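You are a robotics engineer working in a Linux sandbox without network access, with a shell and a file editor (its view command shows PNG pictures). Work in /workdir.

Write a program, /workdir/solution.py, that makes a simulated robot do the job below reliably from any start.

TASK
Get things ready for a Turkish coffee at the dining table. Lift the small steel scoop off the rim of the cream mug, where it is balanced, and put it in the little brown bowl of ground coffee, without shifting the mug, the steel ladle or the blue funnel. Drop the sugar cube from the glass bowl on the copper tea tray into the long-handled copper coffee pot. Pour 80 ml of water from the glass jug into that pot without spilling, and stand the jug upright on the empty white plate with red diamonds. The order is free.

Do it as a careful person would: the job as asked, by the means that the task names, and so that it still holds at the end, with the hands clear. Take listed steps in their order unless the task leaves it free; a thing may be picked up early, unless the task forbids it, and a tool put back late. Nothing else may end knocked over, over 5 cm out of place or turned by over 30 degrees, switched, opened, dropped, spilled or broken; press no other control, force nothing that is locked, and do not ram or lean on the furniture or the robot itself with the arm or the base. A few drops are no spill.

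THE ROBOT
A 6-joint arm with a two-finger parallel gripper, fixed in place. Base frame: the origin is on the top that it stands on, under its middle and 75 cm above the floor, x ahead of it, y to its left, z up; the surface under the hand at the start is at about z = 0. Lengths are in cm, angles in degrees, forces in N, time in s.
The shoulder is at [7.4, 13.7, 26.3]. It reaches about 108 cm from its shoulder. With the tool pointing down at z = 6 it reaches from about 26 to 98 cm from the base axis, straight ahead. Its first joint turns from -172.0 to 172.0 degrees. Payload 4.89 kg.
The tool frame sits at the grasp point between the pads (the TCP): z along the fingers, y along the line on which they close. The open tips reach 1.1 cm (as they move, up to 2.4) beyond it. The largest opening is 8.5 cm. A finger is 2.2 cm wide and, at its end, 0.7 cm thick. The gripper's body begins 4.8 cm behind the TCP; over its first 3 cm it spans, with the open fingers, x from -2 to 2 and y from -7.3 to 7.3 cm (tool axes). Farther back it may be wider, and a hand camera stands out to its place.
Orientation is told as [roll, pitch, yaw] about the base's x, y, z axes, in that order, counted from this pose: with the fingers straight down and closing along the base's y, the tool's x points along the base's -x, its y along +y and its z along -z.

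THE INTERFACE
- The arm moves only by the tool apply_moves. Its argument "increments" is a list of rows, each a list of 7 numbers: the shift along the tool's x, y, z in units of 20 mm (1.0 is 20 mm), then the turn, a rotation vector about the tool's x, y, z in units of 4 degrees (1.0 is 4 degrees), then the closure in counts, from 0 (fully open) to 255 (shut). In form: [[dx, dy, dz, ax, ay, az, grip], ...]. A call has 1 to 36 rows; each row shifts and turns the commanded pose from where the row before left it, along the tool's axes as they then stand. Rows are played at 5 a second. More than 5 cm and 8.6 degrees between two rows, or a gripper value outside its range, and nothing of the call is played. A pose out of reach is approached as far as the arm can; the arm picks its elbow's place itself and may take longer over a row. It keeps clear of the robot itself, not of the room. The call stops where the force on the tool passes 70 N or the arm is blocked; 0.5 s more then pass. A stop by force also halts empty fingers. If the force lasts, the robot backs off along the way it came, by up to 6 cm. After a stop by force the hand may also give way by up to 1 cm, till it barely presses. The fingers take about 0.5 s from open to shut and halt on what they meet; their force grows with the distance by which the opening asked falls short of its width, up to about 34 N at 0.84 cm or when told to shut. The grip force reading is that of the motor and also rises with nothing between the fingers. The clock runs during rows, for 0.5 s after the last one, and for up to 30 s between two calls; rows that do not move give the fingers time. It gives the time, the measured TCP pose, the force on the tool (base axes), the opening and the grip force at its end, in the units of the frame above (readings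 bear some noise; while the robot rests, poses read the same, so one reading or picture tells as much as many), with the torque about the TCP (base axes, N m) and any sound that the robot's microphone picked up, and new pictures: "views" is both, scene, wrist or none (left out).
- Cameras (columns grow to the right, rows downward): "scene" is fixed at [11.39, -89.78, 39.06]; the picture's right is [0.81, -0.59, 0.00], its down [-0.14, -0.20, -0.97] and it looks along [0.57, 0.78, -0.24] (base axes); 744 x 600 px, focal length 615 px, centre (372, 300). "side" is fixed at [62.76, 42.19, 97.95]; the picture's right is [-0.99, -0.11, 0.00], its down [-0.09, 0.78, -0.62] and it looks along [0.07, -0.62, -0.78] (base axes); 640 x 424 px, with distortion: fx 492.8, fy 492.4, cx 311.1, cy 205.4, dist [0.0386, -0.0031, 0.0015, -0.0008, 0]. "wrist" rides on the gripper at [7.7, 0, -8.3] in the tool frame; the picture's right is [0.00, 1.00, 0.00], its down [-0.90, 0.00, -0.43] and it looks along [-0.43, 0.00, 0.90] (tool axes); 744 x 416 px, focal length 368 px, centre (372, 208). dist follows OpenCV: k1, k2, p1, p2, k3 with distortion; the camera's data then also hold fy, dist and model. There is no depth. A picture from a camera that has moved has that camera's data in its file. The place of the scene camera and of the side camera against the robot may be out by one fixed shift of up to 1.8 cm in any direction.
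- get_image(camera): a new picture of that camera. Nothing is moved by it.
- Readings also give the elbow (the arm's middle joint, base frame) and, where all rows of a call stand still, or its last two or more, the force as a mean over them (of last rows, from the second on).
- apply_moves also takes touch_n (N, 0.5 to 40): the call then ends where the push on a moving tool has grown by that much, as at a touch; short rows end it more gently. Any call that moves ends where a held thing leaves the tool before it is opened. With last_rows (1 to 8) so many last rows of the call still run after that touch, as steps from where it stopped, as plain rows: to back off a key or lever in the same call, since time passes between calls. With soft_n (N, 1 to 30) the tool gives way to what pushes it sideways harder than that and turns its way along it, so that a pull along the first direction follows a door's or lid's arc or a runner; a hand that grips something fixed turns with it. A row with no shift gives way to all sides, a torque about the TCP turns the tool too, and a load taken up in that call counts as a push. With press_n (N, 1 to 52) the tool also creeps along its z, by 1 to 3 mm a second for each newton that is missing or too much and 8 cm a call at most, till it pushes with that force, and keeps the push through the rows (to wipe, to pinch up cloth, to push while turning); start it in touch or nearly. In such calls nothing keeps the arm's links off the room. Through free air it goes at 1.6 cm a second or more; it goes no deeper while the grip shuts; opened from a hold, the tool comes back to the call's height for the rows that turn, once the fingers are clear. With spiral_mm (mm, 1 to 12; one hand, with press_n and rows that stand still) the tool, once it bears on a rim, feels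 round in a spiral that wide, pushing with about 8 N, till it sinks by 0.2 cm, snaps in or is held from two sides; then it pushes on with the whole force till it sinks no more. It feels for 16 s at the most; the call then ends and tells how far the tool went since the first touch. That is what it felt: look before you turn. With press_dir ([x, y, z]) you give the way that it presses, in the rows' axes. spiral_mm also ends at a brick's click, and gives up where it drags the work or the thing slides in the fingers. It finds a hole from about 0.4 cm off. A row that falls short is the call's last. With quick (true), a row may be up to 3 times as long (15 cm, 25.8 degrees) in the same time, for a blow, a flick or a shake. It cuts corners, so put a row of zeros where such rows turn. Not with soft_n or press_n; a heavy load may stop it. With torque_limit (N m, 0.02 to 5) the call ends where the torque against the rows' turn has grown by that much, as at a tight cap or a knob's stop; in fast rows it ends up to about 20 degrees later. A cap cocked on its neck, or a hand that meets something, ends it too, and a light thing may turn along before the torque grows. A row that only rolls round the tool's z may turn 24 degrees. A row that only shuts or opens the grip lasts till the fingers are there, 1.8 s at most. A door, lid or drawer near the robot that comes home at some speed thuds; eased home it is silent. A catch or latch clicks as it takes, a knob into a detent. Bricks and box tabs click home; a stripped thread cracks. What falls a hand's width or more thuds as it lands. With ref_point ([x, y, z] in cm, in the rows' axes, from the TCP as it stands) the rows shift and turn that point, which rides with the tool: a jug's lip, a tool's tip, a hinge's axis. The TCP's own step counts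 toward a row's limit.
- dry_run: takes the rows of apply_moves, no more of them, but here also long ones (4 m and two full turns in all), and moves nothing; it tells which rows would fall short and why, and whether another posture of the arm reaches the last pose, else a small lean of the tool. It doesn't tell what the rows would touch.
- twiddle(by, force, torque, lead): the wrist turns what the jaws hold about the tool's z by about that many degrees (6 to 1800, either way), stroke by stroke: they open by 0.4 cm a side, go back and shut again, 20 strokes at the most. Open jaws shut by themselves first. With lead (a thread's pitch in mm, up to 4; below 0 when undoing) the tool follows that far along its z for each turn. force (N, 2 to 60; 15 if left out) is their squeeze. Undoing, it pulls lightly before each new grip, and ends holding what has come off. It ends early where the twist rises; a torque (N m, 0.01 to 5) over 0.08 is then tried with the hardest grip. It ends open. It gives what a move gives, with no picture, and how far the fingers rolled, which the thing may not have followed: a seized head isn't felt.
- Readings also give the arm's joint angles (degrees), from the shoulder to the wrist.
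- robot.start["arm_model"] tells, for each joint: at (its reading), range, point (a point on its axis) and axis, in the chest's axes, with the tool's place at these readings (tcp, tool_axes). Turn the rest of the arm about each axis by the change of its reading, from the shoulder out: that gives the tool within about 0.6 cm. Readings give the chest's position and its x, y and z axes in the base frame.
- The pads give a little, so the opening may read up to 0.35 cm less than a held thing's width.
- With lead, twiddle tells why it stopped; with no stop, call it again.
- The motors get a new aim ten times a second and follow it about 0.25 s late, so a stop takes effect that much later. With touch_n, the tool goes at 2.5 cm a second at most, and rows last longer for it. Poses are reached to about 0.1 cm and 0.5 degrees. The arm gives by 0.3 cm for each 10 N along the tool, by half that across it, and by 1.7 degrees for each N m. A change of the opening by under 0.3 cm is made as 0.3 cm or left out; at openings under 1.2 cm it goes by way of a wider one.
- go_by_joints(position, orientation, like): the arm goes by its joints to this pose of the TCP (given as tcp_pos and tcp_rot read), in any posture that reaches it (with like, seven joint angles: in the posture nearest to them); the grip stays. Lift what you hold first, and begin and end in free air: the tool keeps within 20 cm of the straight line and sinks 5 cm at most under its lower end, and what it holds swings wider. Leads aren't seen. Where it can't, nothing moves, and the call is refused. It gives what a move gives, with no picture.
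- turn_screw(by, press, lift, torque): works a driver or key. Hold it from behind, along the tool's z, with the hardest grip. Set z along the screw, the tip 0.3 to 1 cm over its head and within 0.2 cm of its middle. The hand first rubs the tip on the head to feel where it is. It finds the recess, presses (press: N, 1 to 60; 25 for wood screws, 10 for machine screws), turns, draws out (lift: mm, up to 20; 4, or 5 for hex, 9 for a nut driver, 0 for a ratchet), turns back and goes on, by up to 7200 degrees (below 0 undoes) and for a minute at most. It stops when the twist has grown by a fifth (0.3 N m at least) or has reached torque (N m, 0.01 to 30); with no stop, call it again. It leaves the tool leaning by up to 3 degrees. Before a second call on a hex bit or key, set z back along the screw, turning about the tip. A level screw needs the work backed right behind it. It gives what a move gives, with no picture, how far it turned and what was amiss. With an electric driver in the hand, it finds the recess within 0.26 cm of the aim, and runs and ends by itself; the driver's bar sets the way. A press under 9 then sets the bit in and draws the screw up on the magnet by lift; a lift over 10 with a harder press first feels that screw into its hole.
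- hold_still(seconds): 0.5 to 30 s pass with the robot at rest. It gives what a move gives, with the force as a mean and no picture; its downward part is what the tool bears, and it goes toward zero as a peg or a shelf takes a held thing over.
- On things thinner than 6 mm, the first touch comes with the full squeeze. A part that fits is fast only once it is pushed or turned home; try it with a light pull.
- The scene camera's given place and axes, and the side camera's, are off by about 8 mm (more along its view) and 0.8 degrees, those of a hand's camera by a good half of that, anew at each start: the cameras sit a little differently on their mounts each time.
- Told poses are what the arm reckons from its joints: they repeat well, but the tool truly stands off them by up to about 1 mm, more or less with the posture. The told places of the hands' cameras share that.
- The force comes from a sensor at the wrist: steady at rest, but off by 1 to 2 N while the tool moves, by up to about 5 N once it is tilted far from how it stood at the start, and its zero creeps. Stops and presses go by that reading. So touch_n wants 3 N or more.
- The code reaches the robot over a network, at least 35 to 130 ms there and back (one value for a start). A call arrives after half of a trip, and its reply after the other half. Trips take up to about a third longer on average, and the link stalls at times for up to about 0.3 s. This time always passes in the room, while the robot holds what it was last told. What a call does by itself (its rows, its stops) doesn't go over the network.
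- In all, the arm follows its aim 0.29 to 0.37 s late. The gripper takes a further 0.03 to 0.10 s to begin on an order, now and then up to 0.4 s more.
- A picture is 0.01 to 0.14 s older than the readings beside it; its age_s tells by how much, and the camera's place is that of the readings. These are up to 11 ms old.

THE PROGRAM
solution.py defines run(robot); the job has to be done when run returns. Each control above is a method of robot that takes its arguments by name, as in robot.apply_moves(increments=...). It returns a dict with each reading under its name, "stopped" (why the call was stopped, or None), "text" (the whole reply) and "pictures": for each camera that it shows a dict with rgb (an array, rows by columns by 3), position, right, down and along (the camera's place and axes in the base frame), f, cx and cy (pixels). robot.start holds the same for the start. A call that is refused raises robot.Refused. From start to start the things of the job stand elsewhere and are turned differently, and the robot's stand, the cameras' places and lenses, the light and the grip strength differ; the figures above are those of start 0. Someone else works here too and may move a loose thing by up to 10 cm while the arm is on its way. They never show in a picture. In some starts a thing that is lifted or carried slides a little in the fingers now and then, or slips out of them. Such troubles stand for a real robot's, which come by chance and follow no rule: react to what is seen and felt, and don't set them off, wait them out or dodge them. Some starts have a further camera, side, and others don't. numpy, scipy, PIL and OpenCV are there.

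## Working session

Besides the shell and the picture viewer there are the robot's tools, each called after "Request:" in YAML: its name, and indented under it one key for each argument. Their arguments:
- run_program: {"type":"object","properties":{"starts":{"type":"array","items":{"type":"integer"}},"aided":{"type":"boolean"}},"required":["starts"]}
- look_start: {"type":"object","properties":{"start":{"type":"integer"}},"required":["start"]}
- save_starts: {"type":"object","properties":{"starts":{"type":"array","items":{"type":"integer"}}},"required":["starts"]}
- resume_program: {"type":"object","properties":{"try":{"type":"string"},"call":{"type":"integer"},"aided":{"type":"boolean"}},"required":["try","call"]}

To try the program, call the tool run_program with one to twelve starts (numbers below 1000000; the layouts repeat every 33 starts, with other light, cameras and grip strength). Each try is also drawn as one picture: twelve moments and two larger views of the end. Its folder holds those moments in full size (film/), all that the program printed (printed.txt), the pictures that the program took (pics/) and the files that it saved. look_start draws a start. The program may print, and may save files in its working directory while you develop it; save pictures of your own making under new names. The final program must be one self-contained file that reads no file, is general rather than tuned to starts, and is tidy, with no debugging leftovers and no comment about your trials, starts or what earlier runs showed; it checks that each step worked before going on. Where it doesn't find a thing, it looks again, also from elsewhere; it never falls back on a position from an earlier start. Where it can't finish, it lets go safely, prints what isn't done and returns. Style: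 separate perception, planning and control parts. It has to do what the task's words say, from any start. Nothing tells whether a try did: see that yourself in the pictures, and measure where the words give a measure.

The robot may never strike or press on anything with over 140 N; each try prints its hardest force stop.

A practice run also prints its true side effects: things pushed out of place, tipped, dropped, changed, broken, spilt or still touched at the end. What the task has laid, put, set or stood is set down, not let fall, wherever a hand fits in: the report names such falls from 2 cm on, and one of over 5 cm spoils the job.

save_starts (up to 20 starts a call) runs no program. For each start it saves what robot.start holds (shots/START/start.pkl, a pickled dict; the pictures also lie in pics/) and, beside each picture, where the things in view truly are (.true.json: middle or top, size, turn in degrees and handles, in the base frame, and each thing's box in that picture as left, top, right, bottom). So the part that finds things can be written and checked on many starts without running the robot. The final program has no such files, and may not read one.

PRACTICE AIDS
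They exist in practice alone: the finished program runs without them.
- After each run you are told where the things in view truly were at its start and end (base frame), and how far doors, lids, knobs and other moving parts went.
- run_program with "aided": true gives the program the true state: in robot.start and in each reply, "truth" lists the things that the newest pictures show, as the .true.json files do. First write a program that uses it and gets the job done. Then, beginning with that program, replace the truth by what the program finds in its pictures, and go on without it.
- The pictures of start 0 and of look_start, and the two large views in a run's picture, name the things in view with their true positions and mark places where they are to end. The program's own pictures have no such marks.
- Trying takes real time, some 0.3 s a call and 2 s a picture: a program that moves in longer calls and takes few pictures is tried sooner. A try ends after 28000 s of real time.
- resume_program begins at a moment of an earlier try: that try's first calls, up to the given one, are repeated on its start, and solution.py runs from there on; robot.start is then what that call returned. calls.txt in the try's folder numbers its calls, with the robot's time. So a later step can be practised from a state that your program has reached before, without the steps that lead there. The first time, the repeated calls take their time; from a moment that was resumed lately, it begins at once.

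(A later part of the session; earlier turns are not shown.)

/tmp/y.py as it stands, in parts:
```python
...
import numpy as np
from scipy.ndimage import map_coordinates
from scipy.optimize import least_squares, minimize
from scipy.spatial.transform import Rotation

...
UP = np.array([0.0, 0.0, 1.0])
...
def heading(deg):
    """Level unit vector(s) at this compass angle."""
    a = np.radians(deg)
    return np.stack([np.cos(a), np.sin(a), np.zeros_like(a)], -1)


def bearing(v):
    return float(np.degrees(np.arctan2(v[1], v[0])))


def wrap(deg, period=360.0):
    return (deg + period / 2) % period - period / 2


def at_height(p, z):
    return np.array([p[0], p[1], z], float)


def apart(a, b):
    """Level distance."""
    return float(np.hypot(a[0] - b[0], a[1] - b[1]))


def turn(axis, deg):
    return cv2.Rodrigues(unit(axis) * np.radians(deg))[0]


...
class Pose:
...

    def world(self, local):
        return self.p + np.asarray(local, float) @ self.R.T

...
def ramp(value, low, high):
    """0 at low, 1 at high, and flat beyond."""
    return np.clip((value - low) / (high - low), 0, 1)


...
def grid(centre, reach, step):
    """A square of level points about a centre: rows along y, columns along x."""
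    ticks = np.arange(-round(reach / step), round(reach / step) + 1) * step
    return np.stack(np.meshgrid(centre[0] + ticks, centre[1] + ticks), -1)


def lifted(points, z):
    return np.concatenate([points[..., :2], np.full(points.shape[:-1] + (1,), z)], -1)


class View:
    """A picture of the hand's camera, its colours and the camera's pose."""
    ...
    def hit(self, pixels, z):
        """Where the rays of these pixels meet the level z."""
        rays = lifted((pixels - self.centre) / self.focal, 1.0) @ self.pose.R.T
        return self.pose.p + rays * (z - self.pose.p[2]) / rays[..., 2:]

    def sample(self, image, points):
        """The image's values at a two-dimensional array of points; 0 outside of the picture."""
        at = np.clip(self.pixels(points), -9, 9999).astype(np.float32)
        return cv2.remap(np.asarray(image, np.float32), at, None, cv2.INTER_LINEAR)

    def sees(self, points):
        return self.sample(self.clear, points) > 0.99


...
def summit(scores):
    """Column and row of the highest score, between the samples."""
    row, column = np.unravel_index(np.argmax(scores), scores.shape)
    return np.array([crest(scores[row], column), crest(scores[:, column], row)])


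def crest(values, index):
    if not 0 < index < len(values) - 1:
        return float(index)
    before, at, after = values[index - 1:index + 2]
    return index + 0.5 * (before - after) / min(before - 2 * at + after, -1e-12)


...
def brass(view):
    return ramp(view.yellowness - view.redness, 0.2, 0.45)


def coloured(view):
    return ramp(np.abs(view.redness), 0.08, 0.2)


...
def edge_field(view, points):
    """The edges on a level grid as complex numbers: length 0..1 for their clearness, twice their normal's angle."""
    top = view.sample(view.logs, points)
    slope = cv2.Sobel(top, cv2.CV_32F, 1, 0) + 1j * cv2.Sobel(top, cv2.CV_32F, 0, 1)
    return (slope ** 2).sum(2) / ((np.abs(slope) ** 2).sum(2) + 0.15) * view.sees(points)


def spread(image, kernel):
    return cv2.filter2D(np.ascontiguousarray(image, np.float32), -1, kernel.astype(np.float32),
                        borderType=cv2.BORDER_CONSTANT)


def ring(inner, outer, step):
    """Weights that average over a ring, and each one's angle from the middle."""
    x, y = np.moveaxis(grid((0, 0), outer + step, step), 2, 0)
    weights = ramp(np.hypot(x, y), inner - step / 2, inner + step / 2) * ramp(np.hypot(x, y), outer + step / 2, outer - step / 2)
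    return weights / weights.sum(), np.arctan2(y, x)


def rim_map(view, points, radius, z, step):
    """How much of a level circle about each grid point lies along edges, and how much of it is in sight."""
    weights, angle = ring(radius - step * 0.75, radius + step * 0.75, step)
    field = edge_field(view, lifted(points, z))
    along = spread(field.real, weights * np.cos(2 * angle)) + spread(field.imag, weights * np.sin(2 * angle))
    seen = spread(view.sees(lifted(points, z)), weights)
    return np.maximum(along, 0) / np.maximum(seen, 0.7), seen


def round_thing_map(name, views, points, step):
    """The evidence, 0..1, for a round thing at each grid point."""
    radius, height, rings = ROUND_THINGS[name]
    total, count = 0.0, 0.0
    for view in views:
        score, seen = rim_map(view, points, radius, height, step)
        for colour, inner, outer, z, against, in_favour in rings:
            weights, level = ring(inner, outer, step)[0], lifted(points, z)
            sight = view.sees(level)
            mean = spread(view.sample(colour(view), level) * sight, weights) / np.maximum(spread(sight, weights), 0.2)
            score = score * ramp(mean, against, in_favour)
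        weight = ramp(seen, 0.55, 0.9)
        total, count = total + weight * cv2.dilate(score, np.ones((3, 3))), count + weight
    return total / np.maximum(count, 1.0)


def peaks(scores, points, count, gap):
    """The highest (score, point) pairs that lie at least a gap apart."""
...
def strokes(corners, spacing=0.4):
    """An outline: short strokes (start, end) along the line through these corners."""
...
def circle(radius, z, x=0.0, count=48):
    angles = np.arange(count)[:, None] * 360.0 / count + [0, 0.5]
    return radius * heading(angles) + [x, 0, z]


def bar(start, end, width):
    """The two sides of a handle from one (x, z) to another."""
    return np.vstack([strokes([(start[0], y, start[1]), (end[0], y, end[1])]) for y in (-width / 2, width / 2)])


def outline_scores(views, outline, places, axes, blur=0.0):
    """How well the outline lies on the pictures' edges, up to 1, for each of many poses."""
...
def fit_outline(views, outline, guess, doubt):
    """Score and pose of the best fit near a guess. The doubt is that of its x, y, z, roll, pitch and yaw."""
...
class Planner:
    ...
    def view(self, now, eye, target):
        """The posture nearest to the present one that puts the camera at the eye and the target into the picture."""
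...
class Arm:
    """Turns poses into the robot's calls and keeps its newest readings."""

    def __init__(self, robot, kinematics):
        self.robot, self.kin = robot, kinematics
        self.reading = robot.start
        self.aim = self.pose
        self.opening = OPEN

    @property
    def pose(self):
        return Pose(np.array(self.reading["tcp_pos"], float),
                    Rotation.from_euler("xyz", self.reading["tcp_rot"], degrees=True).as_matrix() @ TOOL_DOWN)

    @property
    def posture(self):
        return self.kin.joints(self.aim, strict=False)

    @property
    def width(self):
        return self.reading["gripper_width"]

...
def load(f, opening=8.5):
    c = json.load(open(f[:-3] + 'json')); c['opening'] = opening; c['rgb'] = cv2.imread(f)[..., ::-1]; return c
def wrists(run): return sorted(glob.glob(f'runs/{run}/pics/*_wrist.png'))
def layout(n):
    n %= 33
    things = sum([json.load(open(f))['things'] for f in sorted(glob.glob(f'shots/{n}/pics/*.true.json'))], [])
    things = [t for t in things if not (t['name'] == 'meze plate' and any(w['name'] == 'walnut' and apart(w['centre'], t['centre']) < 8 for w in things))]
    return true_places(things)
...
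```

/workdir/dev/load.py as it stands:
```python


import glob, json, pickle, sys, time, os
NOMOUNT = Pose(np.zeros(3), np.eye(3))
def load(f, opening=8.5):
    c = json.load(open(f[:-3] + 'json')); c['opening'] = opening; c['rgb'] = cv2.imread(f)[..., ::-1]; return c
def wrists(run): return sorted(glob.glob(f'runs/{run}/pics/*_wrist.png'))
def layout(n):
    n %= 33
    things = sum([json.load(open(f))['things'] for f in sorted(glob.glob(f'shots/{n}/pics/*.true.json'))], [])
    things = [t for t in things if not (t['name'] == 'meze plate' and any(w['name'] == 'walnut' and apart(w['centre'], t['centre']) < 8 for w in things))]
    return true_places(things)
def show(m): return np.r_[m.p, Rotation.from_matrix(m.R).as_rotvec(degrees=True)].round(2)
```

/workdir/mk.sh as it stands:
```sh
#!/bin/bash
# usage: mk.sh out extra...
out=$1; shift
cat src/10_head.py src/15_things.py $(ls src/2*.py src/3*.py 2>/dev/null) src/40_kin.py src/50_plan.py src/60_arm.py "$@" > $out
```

```bash
cd /workdir && python3 - <<'EOF'
s = open('src/10_head.py').read()
s = s.replace("from scipy.ndimage import map_coordinates\nfrom scipy.optimize import least_squares, minimize\n", "from scipy.ndimage import gaussian_filter1d\nfrom scipy.optimize import brentq, least_squares\n")
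s = s.replace('''    def world(self, local):''', '''    @property
    def yaw(self):
        return bearing(self.R[:, 0])

    def world(self, local):''')
s += '''

def upright(p, yaw=0.0):
    return Pose(np.asarray(p, float), turn(UP, yaw))
'''
open('src/10_head.py', 'w').write(s)
s = open('src/30_find.py').read()
s = s.replace('''def rim_map(view, points, radius, z, step):
    """How much of a level circle about each grid point lies along edges, and how much of it is in sight."""
    weights, angle = ring(radius - step * 0.75, radius + step * 0.75, step)
    field = edge_field(view, lifted(points, z))
    along = spread(field.real, weights * np.cos(2 * angle)) + spread(field.imag, weights * np.sin(2 * angle))
    seen = spread(view.sees(lifted(points, z)), weights)
''', '''def ring_mean(view, image, points, inner, outer, step):
    """The image's mean over what is in sight of a level ring about each grid point."""
    weights, sight = ring(inner, outer, step)[0], view.sees(points)
    return spread(view.sample(image, points) * sight, weights) / np.maximum(spread(sight, weights), 0.2)


def rim_map(view, points, radius, step):
    """How much of a level circle about each grid point lies along edges, and how much of it is in sight."""
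    weights, angle = ring(radius - step * 0.75, radius + step * 0.75, step)
    field = edge_field(view, points)
    along = spread(field.real, weights * np.cos(2 * angle)) + spread(field.imag, weights * np.sin(2 * angle))
    seen = spread(view.sees(points), weights)
''')
s = s.replace('''        score, seen = rim_map(view, points, radius, height, step)
        for colour, inner, outer, z, against, in_favour in rings:
            weights, level = ring(inner, outer, step)[0], lifted(points, z)
            sight = view.sees(level)
            mean = spread(view.sample(colour(view), level) * sight, weights) / np.maximum(spread(sight, weights), 0.2)
            score = score * ramp(mean, against, in_favour)
''', '''        score, seen = rim_map(view, points + height * UP, radius, step)
        for colour, inner, outer, z, against, in_favour in rings:
            score = score * ramp(ring_mean(view, colour(view), points + z * UP, inner, outer, step), against, in_favour)
''')
s = s.replace('for a round thing at each grid point."""', 'for a round thing that stands at each grid point."""')
s = s.replace('''def coloured(view):''', '''def white(view):
    return ramp(view.light, -0.7, -0.3) * ramp(view.redness, 0.18, 0.08)


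def coloured(view):''')
open('src/30_find.py', 'w').write(s)
EOF
cat > src/15_things.py <<'EOF'


# ======================================================================================================================
# The things of the job
# ======================================================================================================================

# A round thing's frame lies in the middle of its foot, with x toward its handle.
# The jug's wall has ten flats, and a corner under the handle.
JUG_PROFILE = np.array([(4.8, 0), (5.2, 2.5), (5.4, 5), (5.2, 8), (4.8, 11), (4.4, 14.5), (4.8, 17.1)])  # radius, z
JUG_HANDLE = np.array([(6.5, 14.4), (8.3, 14.2), (10, 14), (9.9, 11.5), (9.8, 9), (9.6, 6.6), (7.5, 5.9)])
JUG_RIM, JUG_HEIGHT = JUG_PROFILE[-1]
POT_RIM, POT_HEIGHT, POT_BELLY = 3.55, 8.3, 4.1
MUG_RIM, MUG_HEIGHT = 3.9, 9.9
BOWL_RIM, BOWL_HEIGHT = 4.4, 2.9
PLATE_RIM, PLATE_HEIGHT, PLATE_FLOOR = 8.5, 2.5, 1.0
TRAY_RIM, TRAY_HEIGHT, TEA_GLASS_HEIGHT = 14.5, 2.0, 10.0
# The cube's frame lies in the middle of its top.
CUBE_SIDE, CUBE_HEIGHT, SUGAR_BOWL_FLOOR = 1.6, 1.1, 0.9
# The scoop's frame lies half way along it, in the plane of its cup's rim and its handle's top, with x along the handle.
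SCOOP_CUP, SCOOP_CUP_RIM, SCOOP_CUP_DEPTH, SCOOP_END, SCOOP_HANDLE = -4.35, 2.0, 1.7, 6.55, 0.95
SCOOP_ON_MUG = Pose(np.array([1.55, 0, 10.65]), turn([0, 1, 0], 8.5))
WATER_WANTED = 80.0
EOF
cat > src/34_locate.py <<'EOF'


def square(side, z=0.0, spacing=0.2):
    return strokes(side / np.sqrt(2) * heading(45.0 + 90 * np.arange(5)) + z * UP, spacing)


JUG_HANDLE_OUTLINE = np.vstack([bar((5.4, 14.6), (10, 14.1), 0.3), bar((5.4, 14.6), (10, 14.1), 0.9),
                                bar((10, 13.5), (9.6, 7), 0.8)])
OUTLINES = {
    "jug": np.vstack([circle(4.85, JUG_HEIGHT), circle(4.6, JUG_HEIGHT)]),
    "pot": circle(3.52, POT_HEIGHT),
    "plate": circle(8.45, PLATE_HEIGHT),
    "bowl": circle(BOWL_RIM, BOWL_HEIGHT),
    "tray": circle(TRAY_RIM, TRAY_HEIGHT),
    "cube": square(CUBE_SIDE),
    "scoop": np.vstack([circle(SCOOP_CUP_RIM, 0, SCOOP_CUP, 32), bar((-2.2, 0), (SCOOP_END, 0), SCOOP_HANDLE),
                        strokes([(SCOOP_END, -0.45, 0), (SCOOP_END, 0.45, 0)], 0.15)]),
}


def yawed(yaws):
    return Rotation.from_euler("z", np.reshape(yaws, (-1, 1)), degrees=True).as_matrix()


def sightings(name, views, near, reach, step=0.15):
    """The likeliest (evidence, foot) pairs for a round thing within reach of a point."""
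    points = lifted(grid(near, reach + 15, step), near[2])
    scores = round_thing_map(name, views, points, step) * (np.linalg.norm(points - near, axis=2) < reach)
    return peaks(scores, points, 4, 3.0)


def jug_handle(views, foot):
    yaws = np.arange(0, 360, 1.0)
    scores = outline_scores(views, JUG_HANDLE_OUTLINE, np.tile(foot, (360, 1)), yawed(yaws), 1.5)
    return scores.max(), yaws[scores.argmax()]


def pot_handle(views, foot):
    yaws, along = np.arange(0, 360, 1.0), np.arange(4.5, 14.5, 0.25)[:, None]
    points = foot + along * heading(yaws)[:, None] + (7.8 + 0.15 * along) * UP
    scores = gaussian_filter1d(np.mean([view.sample(brass(view), points) for view in views], axis=(0, 2)), 2, mode="wrap")
    return scores.max(), yaws[scores.argmax()]


def locate_round(name, views, near, reach):
    """The pose of a round thing within reach of a point, or None."""
    evidence, foot = sightings(name, views, near, reach)[0]
    if evidence < 0.3:
        return None
    foot = fit_outline(views, OUTLINES[name], upright(foot), [0.15, 0.15, 0, 0, 0, 0])[1].p
    evidence, yaw = {"jug": jug_handle, "pot": pot_handle}.get(name, lambda *_: (1.0, 0.0))(views, foot)
    return upright(foot, yaw) if evidence > 0.09 else None


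def scoop_on_mug(views, foot):
    """Score and pose of the scoop that best fits the rim of a mug at about this place."""
    feet, yaws = lifted(grid(foot, 0.6, 0.3), 0).reshape(-1, 3), np.arange(0, 360, 3.0)
    places = (feet[:, None] + yawed(yaws) @ SCOOP_ON_MUG.p).reshape(-1, 3)
    axes = np.tile(yawed(yaws) @ SCOOP_ON_MUG.R, (len(feet), 1, 1))
    k = np.argmax(outline_scores(views, OUTLINES["scoop"], places, axes, 2.0))
    tilt = 1.0 if len(views) > 1 else 0.0
    return fit_outline(views, OUTLINES["scoop"], Pose(places[k], axes[k]), [0.2, 0.2, 0.2 * tilt, 0, tilt, 1.5])


def locate_scoop(views, near, reach):
    """The pose of the scoop on a mug within reach of a point, or None."""
    score, pose = max((scoop_on_mug(views, foot) for _, foot in sightings("mug", views, at_height(near, 0), reach)),
                      key=lambda fit: fit[0])
    return pose if score > 0.3 else None


def locate_cube(views, near, reach, step=0.1):
    """The pose of the sugar cube within reach of a point, or None."""
    points = lifted(grid(near, reach + 2, step), SUGAR_BOWL_FLOOR + CUBE_HEIGHT)
    blobs = np.mean([ring_mean(view, white(view), points, 0, 0.7, step)
                     - ring_mean(view, white(view), points, 1.3, 1.9, step) for view in views], axis=0)
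    yaws, fits = np.arange(0, 90, 3.0), []
    for evidence, top in peaks(blobs, points, 6, 1.5):
        yaw = yaws[np.argmax(outline_scores(views, OUTLINES["cube"], np.tile(top, (30, 1)), yawed(yaws), 2.0))]
        score, pose = fit_outline(views, OUTLINES["cube"], upright(top, yaw), [0.1, 0.1, 0.15 * (len(views) > 1), 0, 0, 3])
        fits.append((score * evidence, pose))
    score, pose = max(fits, key=lambda fit: fit[0])
    return pose if score > 0.35 else None


def locate(name, views, near, reach):
    if name == "scoop":
        return locate_scoop(views, near, reach)
    return locate_cube(views, near, reach) if name == "cube" else locate_round(name, views, near, reach)


def water_line(view, tint, foot, radius, heights, half_angle):
    """Height and clearness of the step from the water's blue to the dry wall, on a vessel's far side."""
    angles = bearing(foot - view.pose.p) + np.linspace(-half_angle, half_angle, 41)
    wall = foot + radius[:, None, None] * heading(angles) + heights[:, None, None] * UP
    step = heights[1] - heights[0]
    rises = np.sort(gaussian_filter1d(view.sample(tint, wall), 0.15 / step, axis=0, order=1) / step, axis=1)
    rise = rises[:, 8:-8].mean(1)
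    return heights[0] + step * crest(rise, int(np.argmax(rise))), float(rise.max())


def jug_level(views, jug):
    """The height of the water in the jug from slanting views into its mouth, or None."""
    heights = np.arange(1.5, 12, 0.02)
    radius = np.interp(heights, JUG_PROFILE[:, 1], JUG_PROFILE[:, 0]) - 0.35
    lines = [water_line(view, view.warmth, jug.p, radius, heights, 50) for view in views]
    levels = [level for level, clearness in lines if clearness > 0.08]
    return float(np.mean(levels)) if levels and np.ptp(levels) < 1.0 else None


def pot_foot(view, pot):
    """The pot's foot as exactly as the thin copper line of its far rim tells it."""
    feet = lifted(grid(pot.p, 0.4, 0.02), pot.p[2])
    arc = heading(bearing(pot.p - view.pose.p) + np.linspace(-80, 80, 41))
    inner, rim, outer = (view.sample(view.redness, feet.reshape(-1, 1, 3) + radius * arc + POT_HEIGHT * UP)
                         for radius in (3.2, 3.45, 3.7))
    ridge = np.clip(rim - (inner + outer) / 2, -0.1, 0.3).mean(1).reshape(feet.shape[:2])
    return feet[0, 0] + np.r_[summit(ridge) * 0.02, 0]


def pot_water(view, pot, earlier, pot_earlier):
    """The water in the pot, from what has turned blue since an earlier view from the same side; None if nothing has."""
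    foot, shift = pot_foot(view, pot), None
    shift = pot_foot(earlier, pot_earlier) - foot
    rows, columns = np.indices(view.warmth.shape)
    tint = view.warmth - earlier.sample(earlier.warmth, view.hit(np.dstack([columns, rows]), 2.0) + shift)
    heights = np.arange(0.2, 4.0, 0.02)
    level, clearness = water_line(view, tint, foot, np.full(len(heights), 3.9), heights, 40)
    return level, clearness
EOF
cat > /tmp/x4.py <<'EOF'
for s in (1, 5, 9, 23, 27, 29):
    fs = wrists(f'008_start{s}'); m = Pose(*pickle.load(open(f'dev/mount_008_start{s}.pkl', 'rb'))); P = layout(s); V = [View(load(f), m) for f in fs]
    out = []
    for n, idx in (('plate', [4]), ('jug', [5]), ('jug', [5, 6]), ('pot', [9]), ('pot', [9, 10]), ('bowl', [11]), ('scoop', [7]), ('scoop', [7, 8]), ('cube', [12]), ('cube', [12, 13])):
        t0 = time.time(); p = locate(n, [V[i] for i in idx], at_height(P[n].p, 0) + [3, 2, 0], 12)
        out.append(f'{n}{len(idx)} ' + ('None' if p is None else f'{apart(p.p, P[n].p):.2f} z{p.p[2]:.2f} {wrap(p.yaw - P[n].yaw, 90 if n == "cube" else 360):.0f}') + f' ({time.time() - t0:.0f}s)')
        if n == 'jug' and len(idx) == 2: out.append(f'level {jug_level(V[6:7], p):.2f}')
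    print(s, ' | '.join(out))
for s in (1, 9, 23):
    fs = wrists(f'012_start{s}'); m = Pose(*pickle.load(open(f'dev/mount_012_start{s}.pkl', 'rb'))); P = layout(s)
    V = [View(load(f, 0.5), m) for f in fs[6:11]]; pots = [locate('pot', [v], at_height(P['pot'].p, 0), 12) for v in V]
    print(s, [None if p is None else (p.p - P['pot'].p)[:2].round(2).tolist() for p in pots], (pot_foot(V[0], pots[0]) - pots[0].p).round(2))
    print([np.round(pot_water(v, p, V[0], pots[0]), 2).tolist() for v, p in zip(V[1:], pots[1:])], [np.round(pot_water(V[k + 1], pots[k + 1], V[k], pots[k]), 2).tolist() for k in (1, 2, 3)])
EOF
cat > dev/truth.py <<'EOF'


def true_places(things):
    T = {}
    for x in things:
        if x['name'] == 'meze plate' and ('meze plate' in T or any(w['name'] == 'walnut' and apart(w['centre'], x['centre']) < 8 for w in things)): continue
        T.setdefault(x['name'], x)
    P = {}
    for k, n, off in (('jug', 'glass jug', 2.58), ('pot', 'copper coffee pot', 5.55), ('mug', 'mug', 1.9), ('bowl', 'ground coffee bowl', 0), ('plate', 'meze plate', 0), ('tray', 'tea tray', 0)):
        if n in T: P[k] = upright(at_height(np.array(T[n]['centre']) - off * heading(T[n]['yaw']), T[n]['foot_top_z'][0]), T[n]['yaw'])
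    for k, n in (('cube', 'sugar cube'), ('scoop', 'coffee scoop')):
        if n in T: P[k] = upright(T[n]['centre'], T[n]['yaw'])
    return P
EOF
./mk.sh /tmp/y.py dev/truth.py dev/load.py /tmp/x4.py && python3 /tmp/y.py
```

```text
1 plate1 0.22 z0.00 110 (0s) | jug1 0.13 z0.00 0 (1s) | jug2 0.19 z0.00 0 (1s) | level 6.82 | pot1 0.24 z0.00 -1 (0s) | pot2 0.21 z0.00 -1 (1s) | bowl1 0.18 z0.00 158 (0s) | scoop1 0.27 z10.65 -0 (1s) | scoop2 0.28 z10.62 0 (3s) | cube1 0.17 z2.00 -2 (1s) | cube2 0.17 z2.04 -1 (1s)
5 plate1 0.12 z0.00 161 (0s) | jug1 0.12 z0.00 -1 (0s) | jug2 0.15 z0.00 0 (1s) | level 7.37 | pot1 0.13 z0.00 0 (0s) | pot2 0.12 z0.00 -1 (1s) | bowl1 0.05 z0.00 -24 (0s) | scoop1 0.11 z10.63 0 (1s) | scoop2 0.11 z10.63 0 (3s) | cube1 0.14 z2.00 -1 (1s) | cube2 0.13 z2.04 -1 (1s)
9 plate1 0.07 z0.00 -176 (0s) | jug1 0.02 z0.00 1 (1s) | jug2 0.05 z0.00 0 (1s) | level 7.02 | pot1 0.14 z0.00 0 (0s) | pot2 0.07 z0.00 -1 (1s) | bowl1 0.15 z0.00 -25 (0s) | scoop1 0.07 z10.63 -0 (1s) | scoop2 0.03 z10.58 0 (3s) | cube1 0.09 z2.00 0 (1s) | cube2 0.07 z2.06 -0 (1s)
23 plate1 0.12 z0.00 -97 (0s) | jug1 0.09 z0.00 0 (0s) | jug2 0.06 z0.00 0 (1s) | level 7.17 | pot1 0.12 z0.00 0 (0s) | pot2 0.12 z0.00 1 (1s) | bowl1 0.11 z0.00 -69 (0s) | scoop1 0.00 z10.65 1 (2s) | scoop2 0.02 z10.78 0 (3s) | cube1 0.14 z2.00 -1 (1s) | cube2 0.13 z2.07 -1 (1s)
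27 plate1 0.11 z0.00 10 (0s) | jug1 0.06 z0.00 1 (0s) | jug2 0.09 z0.00 1 (1s) | level 8.08 | pot1 0.16 z0.00 0 (0s) | pot2 0.14 z0.00 1 (1s) | bowl1 0.11 z0.00 69 (0s) | scoop1 0.03 z10.62 0 (1s) | scoop2 0.06 z10.77 -0 (3s) | cube1 0.07 z2.00 -0 (1s) | cube2 0.08 z1.97 -0 (1s)
29 plate1 0.18 z0.00 -63 (0s) | jug1 0.22 z0.00 3 (0s) | jug2 0.24 z0.00 1 (1s) | level 7.07 | pot1 0.20 z0.00 0 (0s) | pot2 0.19 z0.00 1 (1s) | bowl1 0.30 z0.00 -8 (0s) | scoop1 0.13 z10.63 -0 (2s) | scoop2 0.16 z10.65 0 (4s) | cube1 0.11 z2.00 1 (1s) | cube2 0.11 z1.80 1 (2s)
1 [[-0.13, -0.25], [-0.09, -0.12], [-0.21, -0.22], [-0.2, -0.21], [-0.19, -0.19]] [0.02 0.12 0.  ]
[[0.95, 0.16], [1.41, 0.17], [1.6, 0.19], [1.86, 0.16]] [[1.47, 0.14], [1.74, 0.08], [1.98, 0.09]]
9 [[-0.03, -0.01], [-0.07, -0.02], [-0.09, -0.02], [-0.06, -0.0], [-0.06, -0.0]] [0.05 0.08 0.  ]
[[1.24, 0.19], [1.49, 0.19], [1.75, 0.2], [1.94, 0.2]] [[1.61, 0.09], [1.84, 0.1], [2.1, 0.08]]
23 [[-0.0, -0.05], [0.06, -0.11], [0.08, -0.11], [0.04, -0.11], [0.08, -0.13]] [0.06 0.01 0.  ]
[[0.73, 0.14], [1.39, 0.18], [1.75, 0.18], [1.87, 0.21]] [[1.4, 0.14], [1.82, 0.12], [1.98, 0.08]]
```

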